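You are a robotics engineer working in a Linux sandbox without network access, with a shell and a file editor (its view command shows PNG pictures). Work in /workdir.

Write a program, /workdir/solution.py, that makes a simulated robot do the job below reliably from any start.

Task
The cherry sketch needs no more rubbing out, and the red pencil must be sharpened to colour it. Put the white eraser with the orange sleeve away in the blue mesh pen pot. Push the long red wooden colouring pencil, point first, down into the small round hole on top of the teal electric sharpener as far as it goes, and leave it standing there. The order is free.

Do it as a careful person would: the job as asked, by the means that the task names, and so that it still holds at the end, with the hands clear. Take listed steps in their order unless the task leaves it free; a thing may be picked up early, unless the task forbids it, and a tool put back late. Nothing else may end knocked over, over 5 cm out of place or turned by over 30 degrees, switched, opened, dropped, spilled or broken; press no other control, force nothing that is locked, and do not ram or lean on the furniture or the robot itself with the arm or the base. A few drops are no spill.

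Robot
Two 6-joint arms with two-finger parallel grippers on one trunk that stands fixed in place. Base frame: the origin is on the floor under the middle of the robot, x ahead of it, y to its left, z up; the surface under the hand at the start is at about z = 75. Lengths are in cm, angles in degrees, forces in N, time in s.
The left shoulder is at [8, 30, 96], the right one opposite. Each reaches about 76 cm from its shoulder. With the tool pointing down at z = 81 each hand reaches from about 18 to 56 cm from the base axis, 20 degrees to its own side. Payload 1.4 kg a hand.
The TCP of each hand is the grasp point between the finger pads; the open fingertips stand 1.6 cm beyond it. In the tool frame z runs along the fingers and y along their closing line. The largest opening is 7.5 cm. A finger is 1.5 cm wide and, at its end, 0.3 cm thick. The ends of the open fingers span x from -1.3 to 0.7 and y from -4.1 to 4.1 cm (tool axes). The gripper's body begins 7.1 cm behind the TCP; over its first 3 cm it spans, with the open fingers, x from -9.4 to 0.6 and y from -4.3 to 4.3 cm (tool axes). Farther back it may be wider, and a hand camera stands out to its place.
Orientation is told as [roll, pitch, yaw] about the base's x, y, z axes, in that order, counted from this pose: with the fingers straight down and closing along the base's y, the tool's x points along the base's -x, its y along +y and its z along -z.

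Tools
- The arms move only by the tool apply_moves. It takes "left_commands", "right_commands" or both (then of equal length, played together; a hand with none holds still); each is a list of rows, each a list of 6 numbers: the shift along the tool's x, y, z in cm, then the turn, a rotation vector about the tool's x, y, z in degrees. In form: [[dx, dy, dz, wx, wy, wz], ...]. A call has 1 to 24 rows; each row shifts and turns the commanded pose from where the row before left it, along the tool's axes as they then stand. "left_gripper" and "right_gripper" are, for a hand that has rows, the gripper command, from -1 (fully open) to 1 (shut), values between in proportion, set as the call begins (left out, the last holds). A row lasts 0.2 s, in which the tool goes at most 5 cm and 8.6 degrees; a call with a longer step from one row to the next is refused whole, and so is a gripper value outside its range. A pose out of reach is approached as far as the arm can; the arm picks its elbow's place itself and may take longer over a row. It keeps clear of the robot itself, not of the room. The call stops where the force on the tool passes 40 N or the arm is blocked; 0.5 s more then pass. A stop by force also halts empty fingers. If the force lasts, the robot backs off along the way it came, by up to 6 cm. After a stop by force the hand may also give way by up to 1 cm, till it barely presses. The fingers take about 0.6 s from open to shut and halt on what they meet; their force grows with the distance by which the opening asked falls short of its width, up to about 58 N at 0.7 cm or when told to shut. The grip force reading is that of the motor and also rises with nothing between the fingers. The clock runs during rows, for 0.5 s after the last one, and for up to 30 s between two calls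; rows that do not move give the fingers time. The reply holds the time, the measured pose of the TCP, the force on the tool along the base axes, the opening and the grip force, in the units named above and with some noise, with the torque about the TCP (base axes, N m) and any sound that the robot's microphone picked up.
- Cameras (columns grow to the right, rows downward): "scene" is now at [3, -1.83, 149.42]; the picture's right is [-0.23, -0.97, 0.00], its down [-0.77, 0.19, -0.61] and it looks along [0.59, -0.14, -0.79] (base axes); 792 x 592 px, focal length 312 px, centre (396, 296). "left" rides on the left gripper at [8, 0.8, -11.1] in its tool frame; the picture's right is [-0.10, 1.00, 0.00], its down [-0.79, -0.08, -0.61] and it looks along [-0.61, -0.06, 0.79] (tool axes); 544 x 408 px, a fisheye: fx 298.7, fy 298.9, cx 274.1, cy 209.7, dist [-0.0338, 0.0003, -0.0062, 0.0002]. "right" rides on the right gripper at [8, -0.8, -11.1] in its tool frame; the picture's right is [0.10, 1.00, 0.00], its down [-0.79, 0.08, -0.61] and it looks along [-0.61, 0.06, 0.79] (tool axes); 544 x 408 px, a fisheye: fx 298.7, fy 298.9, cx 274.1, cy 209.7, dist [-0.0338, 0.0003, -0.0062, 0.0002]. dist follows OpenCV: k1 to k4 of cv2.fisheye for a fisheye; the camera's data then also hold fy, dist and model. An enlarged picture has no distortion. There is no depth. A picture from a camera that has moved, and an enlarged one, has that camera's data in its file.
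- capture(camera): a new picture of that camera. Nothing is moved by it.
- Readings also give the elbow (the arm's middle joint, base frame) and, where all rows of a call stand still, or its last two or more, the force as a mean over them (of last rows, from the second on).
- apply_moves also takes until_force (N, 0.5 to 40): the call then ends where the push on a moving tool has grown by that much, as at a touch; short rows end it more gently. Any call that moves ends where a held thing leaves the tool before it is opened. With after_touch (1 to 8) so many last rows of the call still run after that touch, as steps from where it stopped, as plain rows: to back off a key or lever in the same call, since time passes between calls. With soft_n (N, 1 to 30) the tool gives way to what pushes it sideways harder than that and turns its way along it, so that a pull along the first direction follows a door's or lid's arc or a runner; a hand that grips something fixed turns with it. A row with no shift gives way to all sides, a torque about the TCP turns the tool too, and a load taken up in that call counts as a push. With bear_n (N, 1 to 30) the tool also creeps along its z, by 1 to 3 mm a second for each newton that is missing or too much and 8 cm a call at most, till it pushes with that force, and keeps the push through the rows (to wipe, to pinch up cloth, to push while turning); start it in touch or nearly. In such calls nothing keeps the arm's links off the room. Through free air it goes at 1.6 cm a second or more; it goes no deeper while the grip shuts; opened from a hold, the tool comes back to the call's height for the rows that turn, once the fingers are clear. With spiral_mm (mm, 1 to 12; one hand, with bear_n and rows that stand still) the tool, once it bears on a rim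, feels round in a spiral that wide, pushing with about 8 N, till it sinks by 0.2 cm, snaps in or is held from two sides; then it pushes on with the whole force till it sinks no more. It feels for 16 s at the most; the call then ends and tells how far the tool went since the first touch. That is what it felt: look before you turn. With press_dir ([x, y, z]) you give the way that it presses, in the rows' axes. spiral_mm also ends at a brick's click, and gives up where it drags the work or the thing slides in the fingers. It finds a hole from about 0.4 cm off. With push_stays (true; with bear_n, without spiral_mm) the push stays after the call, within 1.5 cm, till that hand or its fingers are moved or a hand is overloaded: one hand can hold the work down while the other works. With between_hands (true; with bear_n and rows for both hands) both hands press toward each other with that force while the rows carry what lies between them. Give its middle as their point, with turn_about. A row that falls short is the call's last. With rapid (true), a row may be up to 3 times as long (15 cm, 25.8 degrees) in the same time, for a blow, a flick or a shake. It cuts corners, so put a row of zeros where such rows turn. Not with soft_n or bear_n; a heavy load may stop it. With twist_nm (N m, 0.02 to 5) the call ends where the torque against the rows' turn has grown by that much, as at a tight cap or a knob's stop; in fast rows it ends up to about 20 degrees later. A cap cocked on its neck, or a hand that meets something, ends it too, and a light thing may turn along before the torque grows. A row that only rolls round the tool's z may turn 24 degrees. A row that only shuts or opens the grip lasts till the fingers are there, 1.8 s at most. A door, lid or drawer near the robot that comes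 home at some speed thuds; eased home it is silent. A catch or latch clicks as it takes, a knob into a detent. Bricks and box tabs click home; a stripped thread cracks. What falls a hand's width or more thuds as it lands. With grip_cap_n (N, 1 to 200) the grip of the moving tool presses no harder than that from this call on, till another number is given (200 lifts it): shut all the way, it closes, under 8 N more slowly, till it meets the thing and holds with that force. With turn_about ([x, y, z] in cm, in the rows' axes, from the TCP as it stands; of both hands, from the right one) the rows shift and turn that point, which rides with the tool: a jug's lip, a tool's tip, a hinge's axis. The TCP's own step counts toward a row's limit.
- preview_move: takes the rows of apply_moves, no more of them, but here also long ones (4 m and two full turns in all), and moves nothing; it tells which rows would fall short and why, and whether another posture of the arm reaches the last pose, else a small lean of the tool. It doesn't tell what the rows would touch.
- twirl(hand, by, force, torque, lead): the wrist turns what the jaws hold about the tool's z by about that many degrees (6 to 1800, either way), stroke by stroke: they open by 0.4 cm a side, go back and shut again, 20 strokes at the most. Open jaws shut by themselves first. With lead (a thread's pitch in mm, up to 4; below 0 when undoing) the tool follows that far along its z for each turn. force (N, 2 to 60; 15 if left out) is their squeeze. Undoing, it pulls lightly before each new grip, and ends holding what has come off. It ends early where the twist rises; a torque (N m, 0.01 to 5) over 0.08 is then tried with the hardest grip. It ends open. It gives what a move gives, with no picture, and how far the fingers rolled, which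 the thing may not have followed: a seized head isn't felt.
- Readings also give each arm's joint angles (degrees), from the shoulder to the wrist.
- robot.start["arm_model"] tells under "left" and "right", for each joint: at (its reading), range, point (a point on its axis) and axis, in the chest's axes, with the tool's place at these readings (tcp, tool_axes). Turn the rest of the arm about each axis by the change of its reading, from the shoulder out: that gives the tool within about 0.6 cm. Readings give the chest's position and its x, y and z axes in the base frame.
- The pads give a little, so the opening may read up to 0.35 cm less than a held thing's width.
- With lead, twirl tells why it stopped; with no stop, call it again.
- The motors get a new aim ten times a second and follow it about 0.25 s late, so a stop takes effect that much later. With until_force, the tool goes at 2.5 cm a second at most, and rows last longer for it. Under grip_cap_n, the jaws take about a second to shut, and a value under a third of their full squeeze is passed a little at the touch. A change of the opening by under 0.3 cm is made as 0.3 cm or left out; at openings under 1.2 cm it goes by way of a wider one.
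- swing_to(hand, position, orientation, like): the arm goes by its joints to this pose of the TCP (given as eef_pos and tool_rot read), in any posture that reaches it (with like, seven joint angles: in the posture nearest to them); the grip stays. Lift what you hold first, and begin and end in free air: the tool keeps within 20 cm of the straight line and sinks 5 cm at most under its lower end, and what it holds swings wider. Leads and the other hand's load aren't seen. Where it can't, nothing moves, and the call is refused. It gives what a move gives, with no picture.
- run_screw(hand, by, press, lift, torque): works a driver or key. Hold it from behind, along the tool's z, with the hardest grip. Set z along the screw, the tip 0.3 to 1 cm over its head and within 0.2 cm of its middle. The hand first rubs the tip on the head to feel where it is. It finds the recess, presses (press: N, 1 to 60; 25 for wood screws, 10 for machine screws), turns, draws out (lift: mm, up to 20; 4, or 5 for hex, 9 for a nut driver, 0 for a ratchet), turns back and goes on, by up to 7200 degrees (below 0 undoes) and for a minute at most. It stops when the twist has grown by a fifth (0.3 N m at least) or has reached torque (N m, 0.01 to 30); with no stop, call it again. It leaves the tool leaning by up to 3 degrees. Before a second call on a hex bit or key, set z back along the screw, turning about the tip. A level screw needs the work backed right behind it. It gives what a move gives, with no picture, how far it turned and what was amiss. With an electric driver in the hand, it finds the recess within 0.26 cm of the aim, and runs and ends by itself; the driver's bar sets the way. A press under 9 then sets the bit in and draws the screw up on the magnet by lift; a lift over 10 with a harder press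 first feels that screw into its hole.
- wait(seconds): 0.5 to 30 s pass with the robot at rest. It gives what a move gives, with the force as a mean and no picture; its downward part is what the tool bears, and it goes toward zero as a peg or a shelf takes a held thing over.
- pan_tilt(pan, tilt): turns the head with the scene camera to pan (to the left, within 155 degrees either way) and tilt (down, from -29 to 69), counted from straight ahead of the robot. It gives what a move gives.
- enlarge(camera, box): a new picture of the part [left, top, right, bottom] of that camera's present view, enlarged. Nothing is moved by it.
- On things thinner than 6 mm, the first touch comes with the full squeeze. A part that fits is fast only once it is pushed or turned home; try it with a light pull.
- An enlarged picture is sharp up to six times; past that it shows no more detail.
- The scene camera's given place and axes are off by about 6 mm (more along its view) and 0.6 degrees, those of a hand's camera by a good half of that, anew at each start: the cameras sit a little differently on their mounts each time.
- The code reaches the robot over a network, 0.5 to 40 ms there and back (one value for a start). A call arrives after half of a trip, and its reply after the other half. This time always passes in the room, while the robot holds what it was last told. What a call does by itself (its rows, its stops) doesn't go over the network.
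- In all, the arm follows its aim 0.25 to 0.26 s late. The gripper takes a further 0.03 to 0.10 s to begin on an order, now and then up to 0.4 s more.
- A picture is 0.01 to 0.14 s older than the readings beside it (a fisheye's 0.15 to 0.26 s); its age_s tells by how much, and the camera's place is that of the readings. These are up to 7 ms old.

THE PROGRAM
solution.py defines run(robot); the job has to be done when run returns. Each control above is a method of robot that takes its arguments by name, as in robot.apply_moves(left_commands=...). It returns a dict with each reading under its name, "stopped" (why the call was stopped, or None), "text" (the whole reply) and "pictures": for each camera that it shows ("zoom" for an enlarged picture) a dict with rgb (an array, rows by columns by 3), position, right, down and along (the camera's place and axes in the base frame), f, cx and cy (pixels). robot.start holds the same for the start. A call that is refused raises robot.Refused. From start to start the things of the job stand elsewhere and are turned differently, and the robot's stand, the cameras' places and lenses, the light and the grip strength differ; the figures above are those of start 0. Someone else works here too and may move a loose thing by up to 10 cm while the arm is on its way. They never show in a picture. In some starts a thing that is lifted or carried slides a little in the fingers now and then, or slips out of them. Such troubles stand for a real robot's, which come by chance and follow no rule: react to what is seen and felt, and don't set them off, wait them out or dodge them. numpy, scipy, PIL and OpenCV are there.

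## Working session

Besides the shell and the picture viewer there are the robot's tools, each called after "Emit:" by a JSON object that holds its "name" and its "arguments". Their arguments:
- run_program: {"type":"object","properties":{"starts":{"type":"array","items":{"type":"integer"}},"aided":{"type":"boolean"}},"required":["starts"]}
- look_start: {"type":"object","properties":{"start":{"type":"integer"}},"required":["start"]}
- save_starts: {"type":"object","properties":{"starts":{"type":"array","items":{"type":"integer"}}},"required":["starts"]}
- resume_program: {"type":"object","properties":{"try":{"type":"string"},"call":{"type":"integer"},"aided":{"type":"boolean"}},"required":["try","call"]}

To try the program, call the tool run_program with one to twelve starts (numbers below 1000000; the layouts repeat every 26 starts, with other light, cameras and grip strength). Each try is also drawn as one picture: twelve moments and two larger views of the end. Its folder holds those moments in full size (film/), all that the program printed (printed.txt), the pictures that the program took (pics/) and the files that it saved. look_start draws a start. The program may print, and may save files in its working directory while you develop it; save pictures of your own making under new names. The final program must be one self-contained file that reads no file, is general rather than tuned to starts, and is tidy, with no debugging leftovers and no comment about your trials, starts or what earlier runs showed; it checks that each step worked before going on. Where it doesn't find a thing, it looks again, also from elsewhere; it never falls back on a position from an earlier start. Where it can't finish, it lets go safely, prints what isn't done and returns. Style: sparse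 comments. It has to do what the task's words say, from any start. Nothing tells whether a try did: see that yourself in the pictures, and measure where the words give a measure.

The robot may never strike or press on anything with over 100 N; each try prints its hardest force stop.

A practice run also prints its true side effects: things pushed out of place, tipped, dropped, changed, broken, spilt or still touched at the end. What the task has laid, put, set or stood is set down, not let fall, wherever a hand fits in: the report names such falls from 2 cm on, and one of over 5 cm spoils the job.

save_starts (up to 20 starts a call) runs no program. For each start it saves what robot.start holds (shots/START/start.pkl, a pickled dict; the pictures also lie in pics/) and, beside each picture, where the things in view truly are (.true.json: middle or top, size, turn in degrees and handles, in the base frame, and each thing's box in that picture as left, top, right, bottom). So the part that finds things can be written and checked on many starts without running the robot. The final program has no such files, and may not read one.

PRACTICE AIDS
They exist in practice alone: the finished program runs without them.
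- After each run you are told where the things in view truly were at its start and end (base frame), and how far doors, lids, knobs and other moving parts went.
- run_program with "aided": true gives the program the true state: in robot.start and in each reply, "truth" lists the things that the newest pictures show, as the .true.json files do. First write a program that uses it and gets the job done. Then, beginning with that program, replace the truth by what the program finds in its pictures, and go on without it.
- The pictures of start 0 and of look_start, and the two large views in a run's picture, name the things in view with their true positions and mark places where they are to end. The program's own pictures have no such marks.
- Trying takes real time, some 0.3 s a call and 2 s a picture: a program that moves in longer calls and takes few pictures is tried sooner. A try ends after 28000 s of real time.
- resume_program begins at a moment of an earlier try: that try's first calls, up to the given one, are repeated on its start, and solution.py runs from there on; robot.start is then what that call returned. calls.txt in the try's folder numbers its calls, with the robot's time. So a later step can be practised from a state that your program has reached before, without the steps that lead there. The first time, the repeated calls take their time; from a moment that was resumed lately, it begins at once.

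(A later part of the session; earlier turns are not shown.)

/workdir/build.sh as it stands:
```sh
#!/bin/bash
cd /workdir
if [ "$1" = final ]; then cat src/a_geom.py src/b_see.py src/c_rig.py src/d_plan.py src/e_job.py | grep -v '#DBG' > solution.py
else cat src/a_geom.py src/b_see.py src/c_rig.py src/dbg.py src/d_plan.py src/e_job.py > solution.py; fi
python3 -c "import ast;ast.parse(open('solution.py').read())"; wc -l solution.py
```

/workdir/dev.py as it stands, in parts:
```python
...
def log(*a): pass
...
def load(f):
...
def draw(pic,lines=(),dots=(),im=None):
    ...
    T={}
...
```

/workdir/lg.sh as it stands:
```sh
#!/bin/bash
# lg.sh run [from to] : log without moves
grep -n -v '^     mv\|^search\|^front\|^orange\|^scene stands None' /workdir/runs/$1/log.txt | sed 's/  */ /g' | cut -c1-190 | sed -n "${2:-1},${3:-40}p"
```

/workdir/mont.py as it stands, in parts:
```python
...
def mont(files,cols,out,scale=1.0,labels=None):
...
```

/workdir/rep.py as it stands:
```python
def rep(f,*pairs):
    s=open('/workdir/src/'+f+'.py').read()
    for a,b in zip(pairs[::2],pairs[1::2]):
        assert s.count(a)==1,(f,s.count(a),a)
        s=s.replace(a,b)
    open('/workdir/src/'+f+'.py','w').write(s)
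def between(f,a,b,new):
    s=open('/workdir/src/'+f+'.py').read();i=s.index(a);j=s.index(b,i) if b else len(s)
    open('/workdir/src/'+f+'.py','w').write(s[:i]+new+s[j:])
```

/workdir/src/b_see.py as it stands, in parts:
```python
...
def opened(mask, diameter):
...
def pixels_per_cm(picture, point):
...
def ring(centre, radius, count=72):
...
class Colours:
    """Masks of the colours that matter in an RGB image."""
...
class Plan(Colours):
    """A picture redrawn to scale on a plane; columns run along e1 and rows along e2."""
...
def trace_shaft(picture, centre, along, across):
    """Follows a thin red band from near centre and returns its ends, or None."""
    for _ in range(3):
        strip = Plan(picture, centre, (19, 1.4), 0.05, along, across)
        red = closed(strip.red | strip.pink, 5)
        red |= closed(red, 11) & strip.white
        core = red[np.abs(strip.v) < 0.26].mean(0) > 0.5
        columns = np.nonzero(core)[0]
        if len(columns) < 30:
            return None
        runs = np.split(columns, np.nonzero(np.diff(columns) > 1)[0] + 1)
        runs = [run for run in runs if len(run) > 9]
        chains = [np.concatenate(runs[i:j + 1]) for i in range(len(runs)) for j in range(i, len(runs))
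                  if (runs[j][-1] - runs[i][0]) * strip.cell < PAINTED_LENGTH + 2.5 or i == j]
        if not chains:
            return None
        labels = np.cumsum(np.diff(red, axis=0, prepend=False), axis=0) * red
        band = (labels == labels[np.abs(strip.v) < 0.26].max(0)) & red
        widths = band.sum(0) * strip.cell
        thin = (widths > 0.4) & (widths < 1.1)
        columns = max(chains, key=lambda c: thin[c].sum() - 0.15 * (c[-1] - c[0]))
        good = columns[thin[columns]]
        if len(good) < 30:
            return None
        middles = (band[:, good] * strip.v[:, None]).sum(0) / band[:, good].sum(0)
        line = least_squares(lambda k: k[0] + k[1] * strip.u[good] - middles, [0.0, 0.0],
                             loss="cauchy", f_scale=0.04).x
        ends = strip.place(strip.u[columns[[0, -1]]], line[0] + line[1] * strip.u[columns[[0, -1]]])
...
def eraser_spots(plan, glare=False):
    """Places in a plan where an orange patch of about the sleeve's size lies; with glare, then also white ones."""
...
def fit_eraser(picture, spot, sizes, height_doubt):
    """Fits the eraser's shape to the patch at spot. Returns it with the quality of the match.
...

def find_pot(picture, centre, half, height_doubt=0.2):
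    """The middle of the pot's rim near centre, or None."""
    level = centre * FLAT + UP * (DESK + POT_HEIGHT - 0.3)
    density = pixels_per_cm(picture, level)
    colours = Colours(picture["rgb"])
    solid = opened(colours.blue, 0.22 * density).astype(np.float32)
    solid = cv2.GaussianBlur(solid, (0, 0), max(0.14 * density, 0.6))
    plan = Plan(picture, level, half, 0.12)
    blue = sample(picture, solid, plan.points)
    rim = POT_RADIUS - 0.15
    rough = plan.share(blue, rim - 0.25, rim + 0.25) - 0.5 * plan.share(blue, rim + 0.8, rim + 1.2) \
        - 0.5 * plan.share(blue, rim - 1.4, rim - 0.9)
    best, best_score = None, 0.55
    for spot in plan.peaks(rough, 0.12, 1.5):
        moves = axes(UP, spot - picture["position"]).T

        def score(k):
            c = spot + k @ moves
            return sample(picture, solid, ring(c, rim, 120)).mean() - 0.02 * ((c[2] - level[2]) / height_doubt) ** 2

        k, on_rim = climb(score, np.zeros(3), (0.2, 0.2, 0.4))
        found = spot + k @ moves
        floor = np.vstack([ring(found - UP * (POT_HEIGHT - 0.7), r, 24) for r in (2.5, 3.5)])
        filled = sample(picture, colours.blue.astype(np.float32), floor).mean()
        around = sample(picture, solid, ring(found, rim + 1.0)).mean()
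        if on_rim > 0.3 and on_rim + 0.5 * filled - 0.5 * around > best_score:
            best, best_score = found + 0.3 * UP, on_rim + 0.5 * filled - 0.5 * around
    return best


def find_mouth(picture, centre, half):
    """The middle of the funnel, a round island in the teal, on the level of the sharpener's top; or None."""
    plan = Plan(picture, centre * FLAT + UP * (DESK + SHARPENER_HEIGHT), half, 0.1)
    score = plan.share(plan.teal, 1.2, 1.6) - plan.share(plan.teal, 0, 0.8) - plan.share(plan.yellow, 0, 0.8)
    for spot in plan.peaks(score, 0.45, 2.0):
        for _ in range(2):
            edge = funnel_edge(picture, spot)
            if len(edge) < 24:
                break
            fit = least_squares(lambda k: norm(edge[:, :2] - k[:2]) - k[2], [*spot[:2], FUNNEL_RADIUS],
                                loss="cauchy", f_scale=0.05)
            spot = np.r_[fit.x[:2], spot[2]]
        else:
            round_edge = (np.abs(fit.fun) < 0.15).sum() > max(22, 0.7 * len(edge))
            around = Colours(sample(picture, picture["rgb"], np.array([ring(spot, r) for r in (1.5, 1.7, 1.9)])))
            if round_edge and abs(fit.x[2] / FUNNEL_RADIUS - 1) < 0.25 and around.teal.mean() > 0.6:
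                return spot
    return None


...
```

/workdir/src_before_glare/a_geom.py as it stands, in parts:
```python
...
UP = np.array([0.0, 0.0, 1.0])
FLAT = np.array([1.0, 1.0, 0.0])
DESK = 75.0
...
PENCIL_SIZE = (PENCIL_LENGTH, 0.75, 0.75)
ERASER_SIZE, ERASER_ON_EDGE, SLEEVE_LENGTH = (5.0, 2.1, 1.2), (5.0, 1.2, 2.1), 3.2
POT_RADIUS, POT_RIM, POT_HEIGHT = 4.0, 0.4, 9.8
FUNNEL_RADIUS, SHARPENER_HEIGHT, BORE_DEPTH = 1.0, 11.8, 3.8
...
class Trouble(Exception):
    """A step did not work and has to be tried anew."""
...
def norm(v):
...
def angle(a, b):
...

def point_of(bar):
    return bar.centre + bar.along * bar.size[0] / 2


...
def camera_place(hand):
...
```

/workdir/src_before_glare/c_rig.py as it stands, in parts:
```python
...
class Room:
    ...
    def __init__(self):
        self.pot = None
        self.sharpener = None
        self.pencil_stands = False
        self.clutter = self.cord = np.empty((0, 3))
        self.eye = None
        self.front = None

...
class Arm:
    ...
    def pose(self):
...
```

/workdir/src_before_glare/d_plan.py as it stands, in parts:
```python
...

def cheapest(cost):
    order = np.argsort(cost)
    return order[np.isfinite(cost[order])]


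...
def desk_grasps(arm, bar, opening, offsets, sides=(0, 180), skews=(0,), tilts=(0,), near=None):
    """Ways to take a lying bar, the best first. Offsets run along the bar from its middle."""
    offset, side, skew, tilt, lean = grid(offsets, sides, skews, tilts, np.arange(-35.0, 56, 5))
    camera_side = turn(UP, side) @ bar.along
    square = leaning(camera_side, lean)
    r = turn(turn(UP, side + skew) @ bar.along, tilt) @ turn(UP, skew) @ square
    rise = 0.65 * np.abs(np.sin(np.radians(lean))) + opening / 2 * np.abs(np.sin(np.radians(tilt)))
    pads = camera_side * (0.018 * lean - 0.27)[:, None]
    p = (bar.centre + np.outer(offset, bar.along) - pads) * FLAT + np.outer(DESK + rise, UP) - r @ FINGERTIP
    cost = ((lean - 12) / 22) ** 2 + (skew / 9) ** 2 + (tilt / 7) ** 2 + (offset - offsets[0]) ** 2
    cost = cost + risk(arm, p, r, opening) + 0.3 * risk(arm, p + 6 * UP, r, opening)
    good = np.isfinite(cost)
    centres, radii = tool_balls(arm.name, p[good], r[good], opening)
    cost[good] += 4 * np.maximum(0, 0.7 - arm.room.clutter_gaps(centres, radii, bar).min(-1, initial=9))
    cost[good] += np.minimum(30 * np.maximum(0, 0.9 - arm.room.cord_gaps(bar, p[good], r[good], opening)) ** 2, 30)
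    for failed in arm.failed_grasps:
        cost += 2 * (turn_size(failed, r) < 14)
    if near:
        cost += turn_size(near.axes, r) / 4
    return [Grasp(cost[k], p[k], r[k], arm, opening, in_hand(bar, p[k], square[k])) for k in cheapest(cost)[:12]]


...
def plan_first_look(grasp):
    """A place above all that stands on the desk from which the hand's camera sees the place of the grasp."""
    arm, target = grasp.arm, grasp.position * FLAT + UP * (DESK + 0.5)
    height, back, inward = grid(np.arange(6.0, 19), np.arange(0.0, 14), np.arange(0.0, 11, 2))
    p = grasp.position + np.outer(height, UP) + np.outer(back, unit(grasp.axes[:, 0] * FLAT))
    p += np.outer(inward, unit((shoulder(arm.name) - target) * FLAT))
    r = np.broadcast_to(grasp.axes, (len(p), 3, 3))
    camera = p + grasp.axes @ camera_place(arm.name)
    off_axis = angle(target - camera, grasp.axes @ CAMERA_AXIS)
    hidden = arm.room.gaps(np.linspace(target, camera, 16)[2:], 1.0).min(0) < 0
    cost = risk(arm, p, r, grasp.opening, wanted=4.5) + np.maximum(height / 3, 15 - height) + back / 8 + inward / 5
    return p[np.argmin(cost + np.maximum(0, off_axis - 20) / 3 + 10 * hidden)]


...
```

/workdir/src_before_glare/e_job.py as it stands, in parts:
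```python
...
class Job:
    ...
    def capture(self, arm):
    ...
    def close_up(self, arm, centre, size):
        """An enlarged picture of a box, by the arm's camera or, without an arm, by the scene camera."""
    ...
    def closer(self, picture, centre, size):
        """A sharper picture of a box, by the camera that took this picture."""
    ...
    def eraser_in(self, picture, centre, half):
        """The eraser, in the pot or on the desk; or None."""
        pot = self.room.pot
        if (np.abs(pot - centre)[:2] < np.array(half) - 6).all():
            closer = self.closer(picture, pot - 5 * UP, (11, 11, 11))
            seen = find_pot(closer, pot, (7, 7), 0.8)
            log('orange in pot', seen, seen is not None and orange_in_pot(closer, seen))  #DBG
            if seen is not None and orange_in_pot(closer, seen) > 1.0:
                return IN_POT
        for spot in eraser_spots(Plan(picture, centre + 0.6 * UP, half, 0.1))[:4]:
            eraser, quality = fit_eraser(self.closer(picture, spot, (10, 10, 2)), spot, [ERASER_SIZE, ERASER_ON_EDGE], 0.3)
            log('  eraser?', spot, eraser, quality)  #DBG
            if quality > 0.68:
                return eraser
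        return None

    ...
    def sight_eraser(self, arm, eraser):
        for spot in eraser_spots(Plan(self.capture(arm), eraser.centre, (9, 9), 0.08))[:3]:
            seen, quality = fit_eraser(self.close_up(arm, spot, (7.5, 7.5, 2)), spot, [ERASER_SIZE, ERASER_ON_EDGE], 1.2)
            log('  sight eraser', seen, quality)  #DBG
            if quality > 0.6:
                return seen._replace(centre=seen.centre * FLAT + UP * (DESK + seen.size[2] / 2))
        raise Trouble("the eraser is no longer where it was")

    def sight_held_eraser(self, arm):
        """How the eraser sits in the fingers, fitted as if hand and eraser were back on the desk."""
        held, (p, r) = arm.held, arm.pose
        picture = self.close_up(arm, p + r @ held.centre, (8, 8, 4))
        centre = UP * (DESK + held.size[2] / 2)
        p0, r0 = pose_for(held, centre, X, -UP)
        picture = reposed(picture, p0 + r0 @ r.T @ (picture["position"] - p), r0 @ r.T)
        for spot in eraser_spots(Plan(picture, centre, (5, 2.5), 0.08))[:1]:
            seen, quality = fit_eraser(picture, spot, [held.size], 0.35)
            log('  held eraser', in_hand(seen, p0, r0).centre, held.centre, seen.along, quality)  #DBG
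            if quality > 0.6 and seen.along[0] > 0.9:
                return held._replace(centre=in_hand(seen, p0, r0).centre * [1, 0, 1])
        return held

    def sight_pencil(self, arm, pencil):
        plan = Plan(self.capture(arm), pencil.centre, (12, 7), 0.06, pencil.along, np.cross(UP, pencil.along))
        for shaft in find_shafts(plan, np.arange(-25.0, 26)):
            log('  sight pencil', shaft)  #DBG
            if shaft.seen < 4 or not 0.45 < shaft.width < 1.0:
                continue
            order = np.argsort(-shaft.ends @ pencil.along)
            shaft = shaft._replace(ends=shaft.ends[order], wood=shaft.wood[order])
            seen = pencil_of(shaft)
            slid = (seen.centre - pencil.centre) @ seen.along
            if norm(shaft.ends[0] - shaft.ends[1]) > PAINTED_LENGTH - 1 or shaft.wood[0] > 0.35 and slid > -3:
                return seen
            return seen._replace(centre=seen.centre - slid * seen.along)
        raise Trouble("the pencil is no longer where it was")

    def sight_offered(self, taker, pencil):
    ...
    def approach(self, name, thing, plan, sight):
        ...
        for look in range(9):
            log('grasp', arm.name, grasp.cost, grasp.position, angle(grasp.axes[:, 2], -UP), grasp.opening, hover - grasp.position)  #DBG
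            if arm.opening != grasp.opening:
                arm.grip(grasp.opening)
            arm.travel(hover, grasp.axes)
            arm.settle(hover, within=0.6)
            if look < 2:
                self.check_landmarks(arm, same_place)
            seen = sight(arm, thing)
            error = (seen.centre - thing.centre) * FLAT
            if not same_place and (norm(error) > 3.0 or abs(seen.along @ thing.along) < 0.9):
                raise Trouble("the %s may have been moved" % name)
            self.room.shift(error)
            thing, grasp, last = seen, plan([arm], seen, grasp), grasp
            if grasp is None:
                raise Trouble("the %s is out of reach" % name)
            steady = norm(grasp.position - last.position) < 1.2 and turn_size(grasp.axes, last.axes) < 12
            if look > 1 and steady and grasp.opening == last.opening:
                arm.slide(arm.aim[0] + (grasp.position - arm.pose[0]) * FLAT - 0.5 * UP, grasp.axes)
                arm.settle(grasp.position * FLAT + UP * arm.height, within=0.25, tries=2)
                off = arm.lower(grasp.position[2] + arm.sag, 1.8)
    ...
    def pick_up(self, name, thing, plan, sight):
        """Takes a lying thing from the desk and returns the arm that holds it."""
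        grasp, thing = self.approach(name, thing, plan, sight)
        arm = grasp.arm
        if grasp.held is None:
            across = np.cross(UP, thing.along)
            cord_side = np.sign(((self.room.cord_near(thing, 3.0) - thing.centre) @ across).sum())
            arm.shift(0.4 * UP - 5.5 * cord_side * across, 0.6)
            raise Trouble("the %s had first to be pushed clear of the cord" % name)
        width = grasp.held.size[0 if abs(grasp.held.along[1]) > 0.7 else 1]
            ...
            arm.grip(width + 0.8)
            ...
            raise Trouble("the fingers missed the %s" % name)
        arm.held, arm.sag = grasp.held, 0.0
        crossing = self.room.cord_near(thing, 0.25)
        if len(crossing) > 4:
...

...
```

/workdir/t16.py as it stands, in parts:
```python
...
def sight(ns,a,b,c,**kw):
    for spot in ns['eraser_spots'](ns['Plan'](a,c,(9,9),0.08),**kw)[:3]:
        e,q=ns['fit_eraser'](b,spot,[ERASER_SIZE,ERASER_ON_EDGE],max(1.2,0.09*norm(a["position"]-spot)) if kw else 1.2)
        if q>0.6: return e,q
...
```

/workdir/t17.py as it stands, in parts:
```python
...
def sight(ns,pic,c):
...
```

```bash
cd /workdir && cat > /tmp/e.py <<'E'
from rep import *
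rep('b_see','thin = (widths > 0.4) & (widths < 1.1)','thin = (widths > 0.37) & (widths < 1.1)')
rep('c_rig','''        self.eye = None
''','''        self.blind_views = []  # directions of view in which a thing failed to show
        self.eye = None
''')
rep('d_plan','''def cheapest(cost):''','''def blind_cost(room, views):
    return sum(3.0 * (angle(views, blind) < 12) for blind in room.blind_views)


def cheapest(cost):''',
'''    for failed in arm.failed_grasps:
''','''    cost += blind_cost(arm.room, bar.centre - p - 3 * UP - r @ camera_place(arm.name))
    for failed in arm.failed_grasps:
''',
'''    return p[np.argmin(cost + np.maximum(0, off_axis - 20) / 3 + 10 * hidden)]''',
'''    cost += np.maximum(0, off_axis - 20) / 3 + 10 * hidden + blind_cost(arm.room, target - camera)
    return p[np.argmin(cost)]''')
rep('e_job','''        for spot in eraser_spots(Plan(picture, centre + 0.6 * UP, half, 0.1))[:4]:
            eraser, quality = fit_eraser(self.closer(picture, spot, (10, 10, 2)), spot, [ERASER_SIZE, ERASER_ON_EDGE], 0.3)
''','''        spots = eraser_spots(Plan(picture, centre + 0.6 * UP, half, 0.1))
        for spot in [spot for spot in spots if spot[0] > self.room.front + 1][:5]:
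            doubt = 0.3 if norm(picture["position"] - self.room.eye) < 5 else 2.0
            eraser, quality = fit_eraser(self.closer(picture, spot, (10, 10, 2)), spot, ERASER_SIZES, doubt)
''',
'''            if quality > 0.68:
                return eraser
''','''            if quality > 0.68:
                return on_desk(eraser)
''',
'''        for spot in eraser_spots(Plan(self.capture(arm), eraser.centre, (9, 9), 0.08))[:3]:
            seen, quality = fit_eraser(self.close_up(arm, spot, (7.5, 7.5, 2)), spot, [ERASER_SIZE, ERASER_ON_EDGE], 1.2)
''','''        picture = self.capture(arm)
        doubt = max(1.2, 0.09 * norm(picture["position"] - eraser.centre))
        for spot in eraser_spots(Plan(picture, eraser.centre, (11, 11), 0.08), glare=True)[:5]:
            seen, quality = fit_eraser(self.close_up(arm, spot, (8, 8, 3)), spot, ERASER_SIZES, doubt)
''',
'''                return seen._replace(centre=seen.centre * FLAT + UP * (DESK + seen.size[2] / 2))
        raise Trouble("the eraser is no longer where it was")
''','''                return on_desk(seen)
        return None
''',
'''        raise Trouble("the pencil is no longer where it was")
''','''        return None
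''',
'not 0.45 < shaft.width < 1.0','not 0.42 < shaft.width < 1.0',
'''            seen = sight(arm, thing)
''','''            seen = sight(arm, thing)
            if seen is None:
                self.room.blind_views.append(thing.centre - arm.pose[0] - arm.pose[1] @ camera_place(arm.name))
                raise Trouble("the %s does not show where it was" % name)
''',
'''        arm.held, arm.sag = grasp.held, 0.0
''','''        arm.held, arm.sag, self.room.blind_views = grasp.held, 0.0, []
''',
'quality > 0.6 and seen.along[0] > 0.9','quality > 0.6 and abs(seen.along[0]) > 0.9')
rep('a_geom','''def point_of(bar):''','''def on_desk(bar):
    return bar._replace(centre=bar.centre * FLAT + UP * (DESK + bar.size[2] / 2))


def point_of(bar):''',
'''ERASER_SIZE, ERASER_ON_EDGE, SLEEVE_LENGTH = (5.0, 2.1, 1.2), (5.0, 1.2, 2.1), 3.2
''','''ERASER_SIZE, SLEEVE_LENGTH = (5.0, 2.1, 1.2), 3.2
ERASER_SIZES = [ERASER_SIZE, (5.0, 1.2, 2.1)]  # lying flat and on edge
''')
E
python3 /tmp/e.py; grep -n ERASER_ON_EDGE src/*.py; sed -i 's/\[ERASER_SIZE,ERASER_ON_EDGE\]/ERASER_SIZES/' t*.py; ./build.sh
```

```text
1687 solution.py
```

Emit:
{"name": "run_program", "arguments": {"starts": [75,69,65], "aided": true}}

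```text
start 75: the program ran to its end; ended at 249 s after 179 calls; force stops 0; side effects: none; picture: runs/019_start75/film.png
truly, at the start (base frame, cm): eraser middle [55.4, -11.8, 75.6], turned 85.0 degrees; pen pot middle [61.5, -21.9, 79.9], turned -130.0 degrees; blunt colouring pencil middle [53.4, 3.0, 75.4], turned -90.0 degrees; sharpener's mouth top [53.4, 12.8, 83.0], turned 74.0 degrees; electric pencil sharpener middle [51.7, 13.3, 80.9], turned 74.0 degrees; shavings tray middle [54.7, 12.4, 77.7], turned 74.0 degrees; felt pen cap middle [71.1, -20.1, 75.6], turned -3.0 degrees; wine felt pen cap middle [72.5, -20.3, 75.6], turned 87.0 degrees; felt pen cap middle [73.9, -20.2, 75.6], turned -3.0 degrees; felt pen middle [71.4, -14.4, 75.6], turned -3.0 degrees; felt pen cap middle [75.2, -20.1, 75.6], turned -3.0 degrees; wine felt pen middle [72.8, -14.5, 75.6], turned 87.0 degrees; felt pen cap middle [76.8, -20.3, 75.6], turned -3.0 degrees; felt pen middle [74.2, -14.4, 75.6], turned -3.0 degrees; lime felt pen cap middle [78.1, -20.4, 75.6], turned -4.0 degrees; felt pen middle [75.6, -14.4, 75.6], turned -3.0 degrees
truly, at the end (base frame, cm): eraser middle [61.9, -21.9, 76.0], turned -5.0 degrees; pen pot middle [61.5, -21.9, 79.9], turned -130.0 degrees; blunt colouring pencil middle [53.0, 13.1, 91.6], turned -61.0 degrees; sharpener's mouth top [53.4, 12.8, 83.0], turned 74.0 degrees; electric pencil sharpener middle [51.7, 13.3, 80.9], turned 74.0 degrees
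truly, parts that move: left table drawer slides from 0 (shut) to 320 (open) mm: 0 at the start, 0 to 0 on the way, 0 at the end
Starting over: the pen pot is no longer where it was
Starting over: the pencil had first to be pushed clear of the cord
Done.

start 69: the program ran to its end; ended at 436 s after 333 calls; force stops 0; side effects: none; picture: runs/019_start69/film.png
truly, at the start (base frame, cm): eraser middle [65.4, -9.1, 75.6], turned 92.0 degrees; pen pot middle [53.7, -21.7, 79.9], turned 128.0 degrees; blunt colouring pencil middle [53.4, -2.0, 75.4], turned -90.0 degrees; sharpener's mouth top [56.5, 18.1, 83.0], turned -173.0 degrees; shavings tray middle [56.3, 19.4, 77.7], turned -173.0 degrees; electric pencil sharpener middle [56.7, 16.3, 80.9], turned -173.0 degrees; felt pen cap middle [71.1, -25.1, 75.6], turned -3.0 degrees; wine felt pen cap middle [72.5, -25.3, 75.6], turned 87.0 degrees; felt pen middle [71.4, -19.4, 75.6], turned -3.0 degrees; felt pen cap middle [73.9, -25.2, 75.6], turned -3.0 degrees; wine felt pen middle [72.8, -19.5, 75.6], turned 87.0 degrees; felt pen cap middle [75.2, -25.1, 75.6], turned -3.0 degrees; felt pen middle [74.2, -19.4, 75.6], turned -3.0 degrees; felt pen cap middle [76.8, -25.3, 75.6], turned -3.0 degrees; felt pen middle [75.6, -19.4, 75.6], turned -3.0 degrees; lime felt pen cap middle [78.1, -25.4, 75.6], turned -4.0 degrees
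truly, at the end (base frame, cm): eraser middle [53.2, -21.3, 76.0], turned -169.0 degrees; pen pot middle [53.3, -21.3, 79.9], turned 125.0 degrees; blunt colouring pencil middle [56.8, 17.6, 91.6], turned -51.0 degrees; sharpener's mouth top [56.5, 18.1, 83.0], turned -173.0 degrees; shavings tray middle [56.4, 19.4, 77.7], turned -173.0 degrees; electric pencil sharpener middle [56.7, 16.3, 80.9], turned -173.0 degrees
truly, parts that move: left table drawer slides from 0 (shut) to 320 (open) mm: 0 at the start, 0 to 0 on the way, 0 at the end
Starting over: the eraser cannot go into the pot as it is held
Starting over: the pen pot is no longer where it was
Starting over: the pen pot is no longer where it was
Starting over: the eraser may have been moved
Done.

start 65: the program ran to its end; ended at 210 s after 153 calls; force stops 0; side effects: none; picture: runs/019_start65/film.png
truly, at the start (base frame, cm): eraser middle [68.0, -4.3, 75.6], turned 173.0 degrees; pen pot middle [62.6, -38.6, 79.9], turned -38.0 degrees; blunt colouring pencil middle [53.4, 3.0, 75.4], turned -90.0 degrees; sharpener's mouth top [46.4, 23.7, 83.0], turned -148.0 degrees; electric pencil sharpener middle [47.3, 22.2, 80.9], turned -148.0 degrees; shavings tray middle [45.7, 24.8, 77.7], turned -148.0 degrees; felt pen cap middle [71.1, -20.1, 75.6], turned -3.0 degrees; wine felt pen cap middle [72.5, -20.3, 75.6], turned 87.0 degrees; felt pen cap middle [73.9, -20.2, 75.6], turned -3.0 degrees; felt pen middle [71.4, -14.4, 75.6], turned -3.0 degrees; felt pen cap middle [75.2, -20.1, 75.6], turned -3.0 degrees; wine felt pen middle [72.8, -14.5, 75.6], turned 87.0 degrees; felt pen cap middle [76.8, -20.3, 75.6], turned -3.0 degrees; felt pen middle [74.2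, -14.4, 75.6], turned -3.0 degrees; lime felt pen cap middle [78.1, -20.4, 75.6], turned -4.0 degrees; felt pen middle [75.6, -14.4, 75.6], turned -3.0 degrees
truly, at the end (base frame, cm): eraser middle [62.0, -38.8, 76.0], turned 159.0 degrees; pen pot middle [62.3, -38.6, 79.9], turned -38.0 degrees; blunt colouring pencil middle [46.6, 23.4, 91.6], turned -36.0 degrees; sharpener's mouth top [46.4, 23.8, 83.0], turned -149.0 degrees; shavings tray middle [45.7, 24.9, 77.7], turned -149.0 degrees; electric pencil sharpener middle [47.3, 22.2, 80.9], turned -149.0 degrees
truly, parts that move: left table drawer slides from 0 (shut) to 320 (open) mm: 0 at the start, 0 to 0 on the way, 0 at the end
Starting over: the pen pot or the sharpener has been moved
Done.
```

```bash
cd /workdir && ./lg.sh 019_start69 1 62 | cut -c1-150; ./lg.sh 019_start75 1 26 | cut -c1-150; ls runs/019_start69/pics/*t.png | xargs -n1 basename | tr '\n' ' '; ls runs/019_start75/pics/*t.png | xargs -n1 basename | tr '\n' ' '
```

```text
1:TRUE pen pot [53.70 -21.70 79.90] 0 1.90 [39.61 30.29 94.97]
2:TRUE electric [56.70 16.30 80.90] 0 1.90 [39.61 30.29 94.97]
3:TRUE eraser [65.40 -9.10 75.60] 0 1.90 [39.61 30.29 94.97]
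4:TRUE blunt co [53.40 -2.00 75.40] 90 1.90 [39.61 30.29 94.97]
13: eraser? [65.57 -9.96 75.60] [65.56 -9.03 75.60]@91 0.91
15:grasp right 12.86 [64.97 -9.04 76.59] 45.00 7.50 [-13.00 -0.23 11.00]
17: sight eraser [66.59 -18.18 75.24]@128 0.25
18: sight eraser [64.65 -10.44 71.73]@93 0.69
19:grasp right 12.98 [64.06 -10.47 76.59] 45.00 7.50 [0.00 0.00 6.00]
21: sight eraser [65.39 -10.40 73.15]@92 0.77
22:grasp right 12.74 [64.80 -10.42 76.59] 45.00 7.50 [0.00 0.00 3.00]
24: sight eraser [65.83 -10.25 73.34]@95 0.78
34: lower: off -2.33
35:grasp right 13.29 [65.24 -10.30 76.59] 45.00 7.50 [0.00 0.00 0.67]
38: sight eraser [66.37 -10.02 75.56]@92 0.82
49: lower: off -0.01
52:TROUBLE the eraser cannot go into the pot as it is held
62: lower: off -0.82
63:TRUE eraser [47.90 1.10 75.60] 0 moved 0.3 74.70 [48.70 -0.04 75.86]
72: eraser? [76.47 -20.06 75.60] [75.40 -23.79 75.59]@-146 0.29
73: eraser? [49.19 1.05 75.60] [47.98 1.03 75.58]@-180 0.91
75:grasp right 6.33 [47.52 1.03 76.73] 20.00 4.30 [-4.00 -0.03 11.00]
78: sight eraser [47.51 -1.36 73.32]@-179 0.76
79:grasp right 6.43 [47.05 -1.37 76.73] 20.00 4.30 [0.00 0.00 6.00]
81: sight eraser [47.87 -1.00 73.84]@-180 0.77
82:grasp right 6.45 [47.41 -1.01 76.73] 20.00 4.30 [0.00 0.00 3.00]
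84: sight eraser [38.42 3.65 78.36]@-88 0.45
85: sight eraser [48.15 -0.77 73.97]@-180 0.75
95: lower: off -1.00
96:grasp right 6.19 [47.70 -0.78 76.73] 20.00 4.30 [0.00 0.00 2.00]
99: sight eraser [48.60 -0.66 74.95]@-180 0.77
108: lower: off -0.02
109:TRUE eraser [48.10 0.70 75.60] 2 moved 0.4 129.20 [48.19 -0.95 75.70]
113:pot [54.56 -23.39 84.84] [52.40 -22.36 84.23] 1.34 [54.12 -23.47 82.70] 20.00
115:pot [52.40 -22.36 84.23] None 1.33 [51.96 -22.44 82.10] 20.00
116:TROUBLE the pen pot is no longer where it was
127: lower: off -1.26
136: eraser? [76.46 -20.01 75.60] [75.97 -18.79 75.61]@88 0.29
137: eraser? [49.50 -7.94 75.60] [48.38 -8.21 75.54]@-167 0.87
139:grasp right 1.33 [48.03 -8.30 76.69] 10.00 5.50 [-1.94 -0.47 11.00]
142: sight eraser [37.81 -3.32 79.77]@-96 0.45
143: sight eraser [47.31 -9.62 73.90]@-165 0.95
144:grasp right 1.84 [46.95 -9.72 76.69] 10.00 5.50 [0.00 0.00 6.00]
146: sight eraser [38.98 -2.25 77.50]@90 0.45
147: sight eraser [48.06 -9.58 73.95]@-165 0.94
148:grasp right 1.59 [47.70 -9.67 76.69] 10.00 5.50 [0.00 0.00 3.00]
150: sight eraser [39.48 -3.03 76.62]@91 0.45
151: sight eraser [48.40 -9.47 74.19]@-166 0.92
161: lower: off -0.57
162:TRUE eraser [48.20 -7.70 75.60] 1 moved 0.5 193.40 [48.22 -9.15 76.05]
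166:pot [53.96 -22.95 84.84] [52.13 -22.46 84.48] 1.33 [53.51 -23.03 82.70] 20.00
169:pot [52.13 -22.46 84.48] None 1.33 [51.68 -22.54 82.34] 20.00
170:TROUBLE the pen pot is no longer where it was
180: lower: off -0.81
189: eraser? [76.47 -20.00 75.60] [75.96 -18.75 75.61]@90 0.29
190: eraser? [47.26 -5.26 75.60] [46.15 -5.55 75.55]@-166 0.88
192:grasp right 4.39 [44.79 -5.96 76.71] 15.00 5.50 [-2.76 -1.17 11.00]
195: sight eraser [45.15 -7.18 73.44]@-165 0.80
196:grasp right 4.54 [43.81 -7.61 76.71] 15.00 5.50 [0.00 0.00 6.00]
198: sight eraser [45.77 -7.10 73.69]@-165 0.72
199:grasp right 4.42 [44.42 -7.52 76.71] 15.00 5.50 [0.00 0.00 3.00]
201: sight eraser [46.06 -7.04 73.97]@-165 0.61
1:TRUE pen pot [61.50 -21.90 79.90] 0 1.90 [39.49 30.22 93.95]
2:TRUE electric [51.70 13.30 80.90] 0 1.90 [39.49 30.22 93.95]
3:TRUE eraser [55.40 -11.80 75.60] 0 1.90 [39.49 30.22 93.95]
4:TRUE blunt co [53.40 3.00 75.40] 90 1.90 [39.49 30.22 93.95]
13: eraser? [53.60 -13.22 75.60] [53.76 -12.31 75.54]@83 0.91
15:grasp right 4.23 [53.70 -12.77 76.73] 20.00 5.50 [-4.13 -4.34 11.00]
18: sight eraser [55.84 -10.63 75.48]@88 0.96
19:grasp right 8.86 [55.75 -10.12 76.72] 25.00 5.50 [0.00 0.00 6.00]
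21: sight eraser [55.85 -11.04 75.66]@88 0.97
22:grasp right 6.97 [55.76 -10.52 76.72] 25.00 5.50 [0.00 0.00 3.00]
24: sight eraser [55.83 -11.22 75.68]@88 0.97
33: lower: off 0.28
34:TRUE eraser [55.60 -12.10 75.60] 1 moved 0.4 38.40 [56.13 -10.73 76.97]
38: held eraser [1.30 0.15 0.85] [0.94 -0.11 0.80] [1.00 0.02 0.00] 0.79
39:pot [61.63 -21.17 84.81] None 1.79 [62.00 -21.11 83.14] 35.00
40:TROUBLE the pen pot is no longer where it was
49: lower: off 0.15
58: eraser? [74.08 -15.36 75.60] [74.12 -18.70 75.63]@-70 0.27
59: eraser? [48.69 -3.08 75.60] [49.55 -2.93 75.59]@10 0.86
61:grasp right 2.36 [49.10 -3.00 76.73] 20.00 5.50 [-3.94 -0.69 11.00]
64: sight eraser [51.37 -1.53 75.70]@15 0.97
65:grasp right 4.64 [50.93 -1.65 76.73] 20.00 5.50 [0.00 0.00 6.00]
67: sight eraser [51.40 -1.87 75.72]@15 0.97
68:grasp right 3.18 [50.96 -1.99 76.73] 20.00 5.50 [0.00 0.00 3.00]
70: sight eraser [51.30 -1.87 75.76]@15 0.94
79: lower: off 0.29
000_left.png 000_right.png 014_right.png 020_right.png 023_right.png 039_right.png 080_right.png 085_right.png 088_right.png 105_right.png 121_right.png 125_right.png 150_right.png 156_right.png 160_right.png 178_right.png 182_right.png 206_right.png 210_right.png 213_right.png 225_right.png 236_right.png 241_right.png 245_right.png 257_right.png 273_right.png 276_right.png 297_right.png 301_right.png 303_right.png 314_right.png 316_right.png 331_left.png 334_left.png 000_left.png 000_right.png 015_right.png 020_right.png 023_right.png 040_right.png 066_right.png 070_right.png 074_right.png 091_right.png 113_left.png 118_left.png 121_left.png 142_right.png 146_right.png 150_right.png 167_left.png 170_left.png 
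```

```bash
cd /workdir && cat > t18.py <<'E'
from dev import *
ims=[]
for f,c in (('019_start69/pics/121_right',[54.56,-23.39,84.84]),('019_start69/pics/125_right',[52.4,-22.36,84.23]),('019_start69/pics/182_right',[52.13,-22.46,84.48]),('019_start75/pics/040_right',[61.63,-21.17,84.81])):
    pic=load('runs/'+f);c=np.array(c);p=find_pot(pic,c,(12,12),0.8);print(p)
    ims.append(draw(pic,[ring(c,3.85)]+([ring(p,3.85)] if p is not None else [])))
    C=Colours(pic['rgb']);m=np.zeros_like(pic['rgb']);m[C.blue]=(255,0,0);m[opened(C.blue,0.22*pixels_per_cm(pic,c))]=(255,255,255);ims.append(m)
mont(ims,4,'/tmp/m.png',0.85)
E
python3 t18.py; ./lg.sh 019_start69 62 85 | cut -c1-150
```

```text
[ 52.09 -22.65  84.19]
None
None
None
201: sight eraser [46.06 -7.04 73.97]@-165 0.61
210: lower: off -0.85
211:grasp right 4.34 [44.72 -7.45 76.71] 15.00 5.50 [0.00 0.00 2.15]
213: sight eraser [38.42 -16.31 76.01]@94 0.64
214:TROUBLE the eraser may have been moved
221: eraser? [76.46 -19.99 75.60] [75.97 -18.78 75.61]@88 0.29
222: eraser? [47.26 -5.27 75.60] [46.15 -5.55 75.55]@-167 0.88
224:grasp right 4.39 [44.79 -5.94 76.71] 15.00 5.50 [-2.77 -1.15 11.00]
226: sight eraser [45.18 -7.15 73.40]@-165 0.78
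227:grasp right 4.67 [43.84 -7.58 76.71] 15.00 5.50 [0.00 0.00 6.00]
229: sight eraser [38.60 -6.53 76.64]@-115 0.32
230: sight eraser [45.80 -7.03 73.57]@-165 0.72
231:grasp right 4.42 [44.45 -7.45 76.71] 15.00 5.50 [0.00 0.00 3.00]
233: sight eraser [46.17 -6.94 73.97]@-166 0.61
242: lower: off -0.85
243:grasp right 4.49 [44.81 -7.35 76.71] 15.00 5.50 [0.00 0.00 2.15]
245: sight eraser [40.12 -14.39 75.71]@-162 0.36
246: sight eraser [46.66 -6.69 74.65]@-166 0.62
255: lower: off -0.01
256:TRUE eraser [46.10 -4.90 75.60] 1 moved 0.6 306.50 [45.38 -6.85 75.80]
260:pot [54.45 -22.85 84.82] [52.41 -22.36 84.49] 2.45 [53.16 -23.08 83.38] 15.00
262:pot [52.41 -22.36 84.49] [53.34 -21.91 83.88] 2.22 [51.25 -22.56 82.76] 10.00
270:TRUE pen pot [53.30 -21.30 79.90] 0 moved 0.6 323.50 [52.27 -22.20 82.48]
271:TRUE eraser [53.30 -21.40 76.00] 0 moved 6.4 323.50 [52.27 -22.20 82.48]
```

View /tmp/m.png

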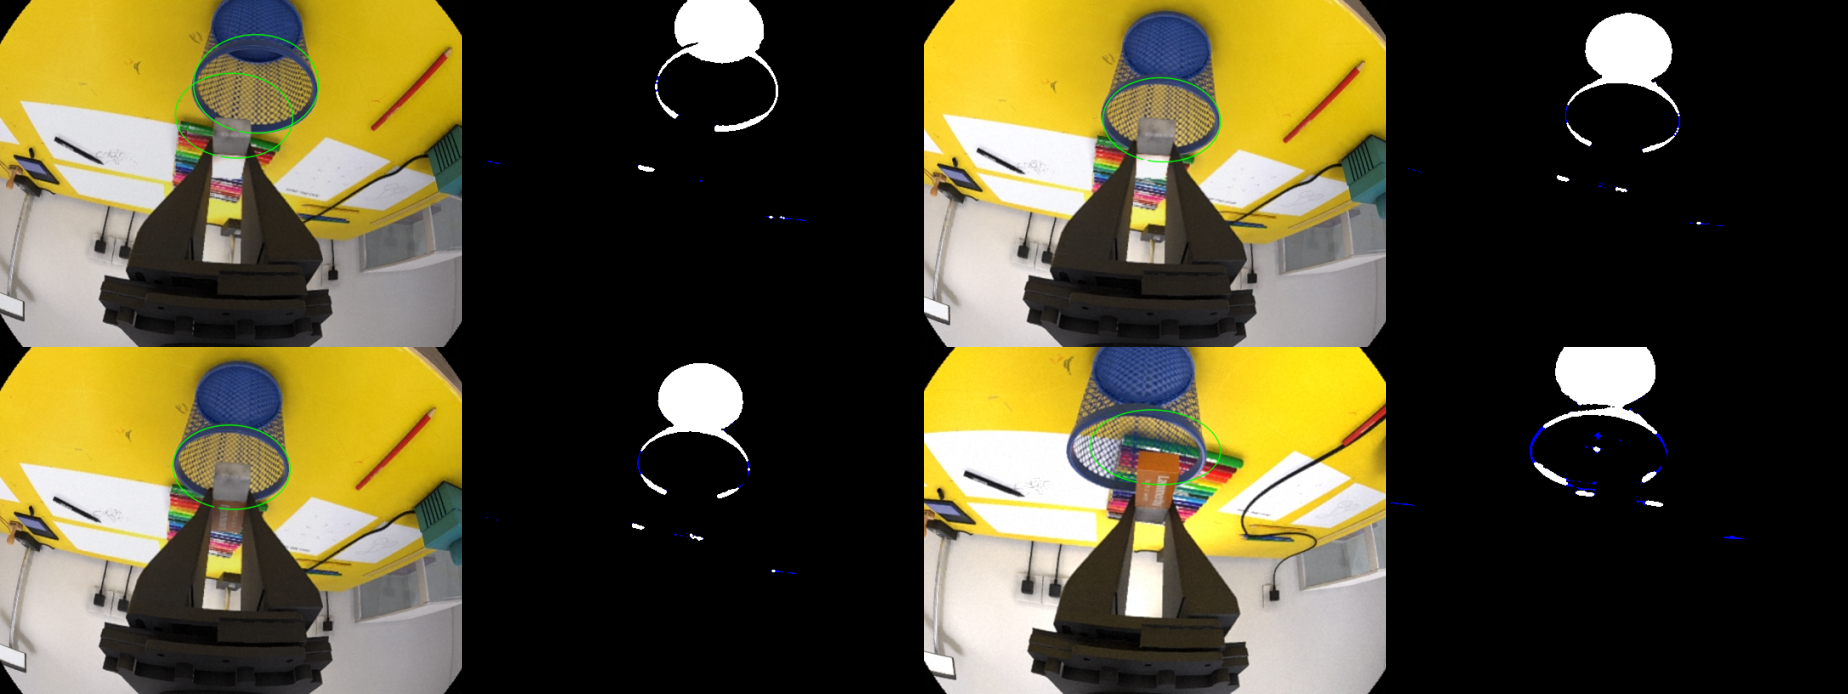

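```bash
cd /workdir && cat > t19.py <<'E'
from dev import *
import re,pickle
cases=[]
for d in sorted(glob.glob('runs/0[0-9][0-9]_start*')):
    if not os.path.exists(d+'/log.txt'): continue
    pots=[np.array([float(v) for v in m.split()]) for m in re.findall(r'^pot \[([^\]]*)\]',open(d+'/log.txt').read(),re.M)]
    if not pots: continue
    fs=sorted(glob.glob(d+'/pics/*.png'));k=0
    for a in fs:
        if not a.endswith('t.png') or '000_' in a or k>=len(pots): continue
        pic=load(a);c=pots[k]
        if norm(pic['position']-c)<20 and angle(c-pic['position'],pic['along'])<35 and pic['position'][2]>88: cases.append((a,c));k+=1
pickle.dump(cases,open('pot_cases.pkl','wb'));print(len(cases))
E
python3 t19.py; cat > t20.py <<'E'
from dev import *
import pickle
src=open('src/b_see.py').read()
i=src.index('def find_pot');j=src.index('def find_mouth')
f=src[i:j].replace("        if on_rim >","        OUT.append((found-centre,on_rim,filled,around,locals().get('support',0)))\n        if on_rim >").replace("        if support >","        OUT.append((found-centre,on_rim,filled,around,support))\n        if support >")
OUT=[];exec(f)
for a,c in pickle.load(open('pot_cases.pkl','rb')):
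    OUT.clear();p=find_pot(load(a),c,(12,12),0.8)
    print(a[5:16],a[-13:-4],None if p is None else (p-c).round(1),' | '.join('%s r%.2f f%.2f a%.2f s%.2f'%(o[0].round(1),*o[1:]) for o in OUT[:2]))
E
python3 t20.py
```

```text
50
007_start40 029_right [-0.3 -0.1 -0. ] [-0.3 -0.1 -0.3] r0.41 f1.00 a0.17 s0.00
008_start44 032_right [ 0.2 -1.3  1.1] [ 0.2 -1.3  0.8] r0.33 f0.80 a0.16 s0.00
008_start44 036_right [ 1.3  0.4 -0.5] [ 1.3  0.4 -0.8] r0.36 f1.00 a0.14 s0.00
008_start44 039_right [-1.1 -0.1  0.4] [-1.1 -0.1  0.1] r0.44 f0.81 a0.16 s0.00
008_start44 042_right [-0.1 -0.1  0.2] [-0.1 -0.1 -0.1] r0.34 f0.78 a0.16 s0.00
008_start45 031_right [ 7.4 -4.4 -1.9] [ 7.4 -4.4 -2.2] r0.38 f0.99 a0.01 s0.00
008_start45 035_right [-0.1 -0.3  0.9] [-0.1 -0.3  0.6] r0.40 f1.00 a0.12 s0.00
010_start41 040_right [-0.2 -1.2  0.1] [-0.2 -1.2 -0.2] r0.48 f0.97 a0.16 s0.00
010_start41 044_right [ 0.1  0.  -0.3] [ 0.1  0.  -0.6] r0.47 f1.00 a0.16 s0.00
010_start42 045_right [-0.3  0.  -0.4] [-0.3  0.  -0.7] r0.55 f0.89 a0.08 s0.00 | [-7.7  1.7 -0.5] r0.24 f0.00 a0.14 s0.00
010_start44 083_right [ 2.1 -5.8 -0.3] [ 2.1 -5.8 -0.6] r0.31 f1.00 a0.09 s0.00 | [-0.4 -5.7  0.4] r0.38 f0.80 a0.21 s0.00
010_start44 091_right [ 2.  -6.2  0.2] [ 2.  -6.2 -0.1] r0.37 f1.00 a0.12 s0.00 | [-0.8 -5.6  0.8] r0.43 f0.77 a0.22 s0.00
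010_start44 099_right [ 0.3 -6.3  0.1] [ 0.3 -6.3 -0.2] r0.42 f1.00 a0.10 s0.00 | [-2.1 -5.6  0.7] r0.49 f0.79 a0.22 s0.00
010_start44 107_right [-0.4 -6.3 -0.1] [-0.4 -6.3 -0.4] r0.41 f1.00 a0.09 s0.00 | [-2.7 -5.   0.6] r0.49 f0.79 a0.18 s0.00
010_start44 115_right [-1.2 -6.3  0. ] [-1.2 -6.3 -0.3] r0.42 f1.00 a0.09 s0.00 | [-3.4 -4.7  0.7] r0.48 f0.77 a0.19 s0.00
010_start44 247_right [-0.3 -2.3  1. ] [-0.3 -2.3  0.7] r0.38 f0.79 a0.17 s0.00
010_start44 252_right [ 0.3 -0.2  0.5] [ 0.3 -0.2  0.2] r0.40 f0.79 a0.16 s0.00 | [ 1.  -0.9 -0.8] r0.34 f0.84 a0.25 s0.00
010_start46 053_right [-1.1 -0.4  0.9] [-1.1 -0.4  0.6] r0.39 f0.83 a0.16 s0.00
010_start46 057_right [ 0.7 -0.  -0.3] [ 0.7 -0.  -0.6] r0.32 f0.96 a0.14 s0.00
010_start47 040_right [-1.5 -0.5  0.1] [-1.5 -0.5 -0.2] r0.57 f1.00 a0.17 s0.00
010_start47 043_right [-0.7 -0.3  0.4] [-0.7 -0.3  0.1] r0.52 f1.00 a0.17 s0.00
016_start43 115_right [-2.2  0.3 -0.3] [-2.2  0.3 -0.6] r0.55 f0.83 a0.17 s0.00 | [ 4.5 -1.6  0. ] r0.18 f0.10 a0.04 s0.00
016_start43 118_right [ 0.7  0.6 -0.7] [ 0.7  0.6 -1. ] r0.40 f0.85 a0.17 s0.00
016_start44 067_right [-0.6 -0.5  1. ] [-0.6 -0.5  0.7] r0.46 f0.79 a0.15 s0.00
016_start46 055_right [-1.3 -5.8  0.7] [-1.3 -5.8  0.4] r0.53 f0.93 a0.17 s0.00
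016_start46 059_right [ 0.6 -0.8 -0.3] [ 0.6 -0.8 -0.6] r0.35 f0.92 a0.18 s0.00
016_start47 042_right [-1.6 -0.4  0.1] [-1.6 -0.4 -0.2] r0.57 f1.00 a0.17 s0.00
016_start47 045_right [-0.8 -0.4  0.4] [-0.8 -0.4  0.1] r0.52 f1.00 a0.17 s0.00
016_start48 045_right [-0.4 -0.1  0.7] [-0.4 -0.1  0.4] r0.44 f0.99 a0.16 s0.00
016_start49 042_right [ 0.2 -0.8  0.6] [ 8.6 -4.5 -0.6] r0.19 f0.14 a0.05 s0.00 | [ 2.5 -0.4 -0.5] r0.23 f0.98 a0.10 s0.00
016_start49 046_right [ 0.6 -0.  -0.1] [ 0.6 -0.  -0.4] r0.33 f0.78 a0.11 s0.00 | [ 5.   7.5 -1.3] r0.15 f0.18 a0.01 s0.00
016_start50 043_right [ 0.2 -1.4  0. ] [ 0.2 -1.4 -0.3] r0.41 f0.99 a0.16 s0.00
016_start50 046_right [-0.3 -0.1  0.4] [-0.3 -0.1  0.1] r0.47 f0.98 a0.16 s0.00
016_start51 040_right [ 0.1 -0.1 -0.4] [ 0.1 -0.1 -0.7] r0.45 f1.00 a0.16 s0.00
018_start56 041_right [-0.7  1.  -0.1] [-0.7  1.  -0.4] r0.36 f0.95 a0.16 s0.00
018_start58 049_right [-0.5 -1.   0.3] [-0.5 -1.  -0. ] r0.54 f0.98 a0.16 s0.00
018_start58 052_right [-0.4 -0.1  0. ] [-0.4 -0.1 -0.3] r0.55 f0.96 a0.15 s0.00
018_start68 047_right [ 0.  -0.4 -0.7] [ 0.  -0.4 -1. ] r0.56 f0.62 a0.03 s0.00 | [-7.6  1.6 -0.5] r0.20 f0.00 a0.11 s0.00
018_start75 042_right None [ 1.8 -1.2 -0.1] r0.25 f0.99 a0.17 s0.00 | [ 8.9 -4.8 -0.6] r0.19 f0.09 a0.05 s0.00
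018_start75 046_right [ 0.1 -0.3  0. ] [ 0.1 -0.3 -0.3] r0.37 f0.56 a0.12 s0.00 | [ 2.4  0.  -1.1] r0.24 f0.78 a0.10 s0.00
019_start65 060_right [-0.1 -0.9  0.6] [-0.  -0.8  0.3] r0.52 f0.83 a0.12 s0.00 | [-0.1 -0.9  0.3] r0.52 f0.83 a0.12 s0.00
019_start65 064_right [ 0.6 -0.1 -0.2] [ 0.6 -0.1 -0.5] r0.51 f0.84 a0.12 s0.00
019_start69 121_right [-2.5  0.7 -0.6] [-2.5  0.7 -0.9] r0.44 f0.89 a0.16 s0.00
019_start69 125_right None 
019_start69 178_right [-2.3  0.2 -0.3] [-2.3  0.2 -0.6] r0.42 f0.91 a0.16 s0.00
019_start69 182_right None 
019_start69 273_right [-2.5  0.2 -0.2] [-2.5  0.2 -0.5] r0.42 f0.97 a0.16 s0.00
019_start69 276_right [ 0.6  0.2 -0.6] [ 0.6  0.2 -0.9] r0.35 f0.84 a0.17 s0.00
019_start75 040_right None [ 2.9 -0.8 -0.4] r0.19 f0.92 a0.02 s0.00
019_start75 091_right None [ 0.5 -0.9  0.2] r0.30 f0.96 a0.04 s0.00 | [-6.1  0.8 -0.6] r0.30 f0.00 a0.10 s0.00
```

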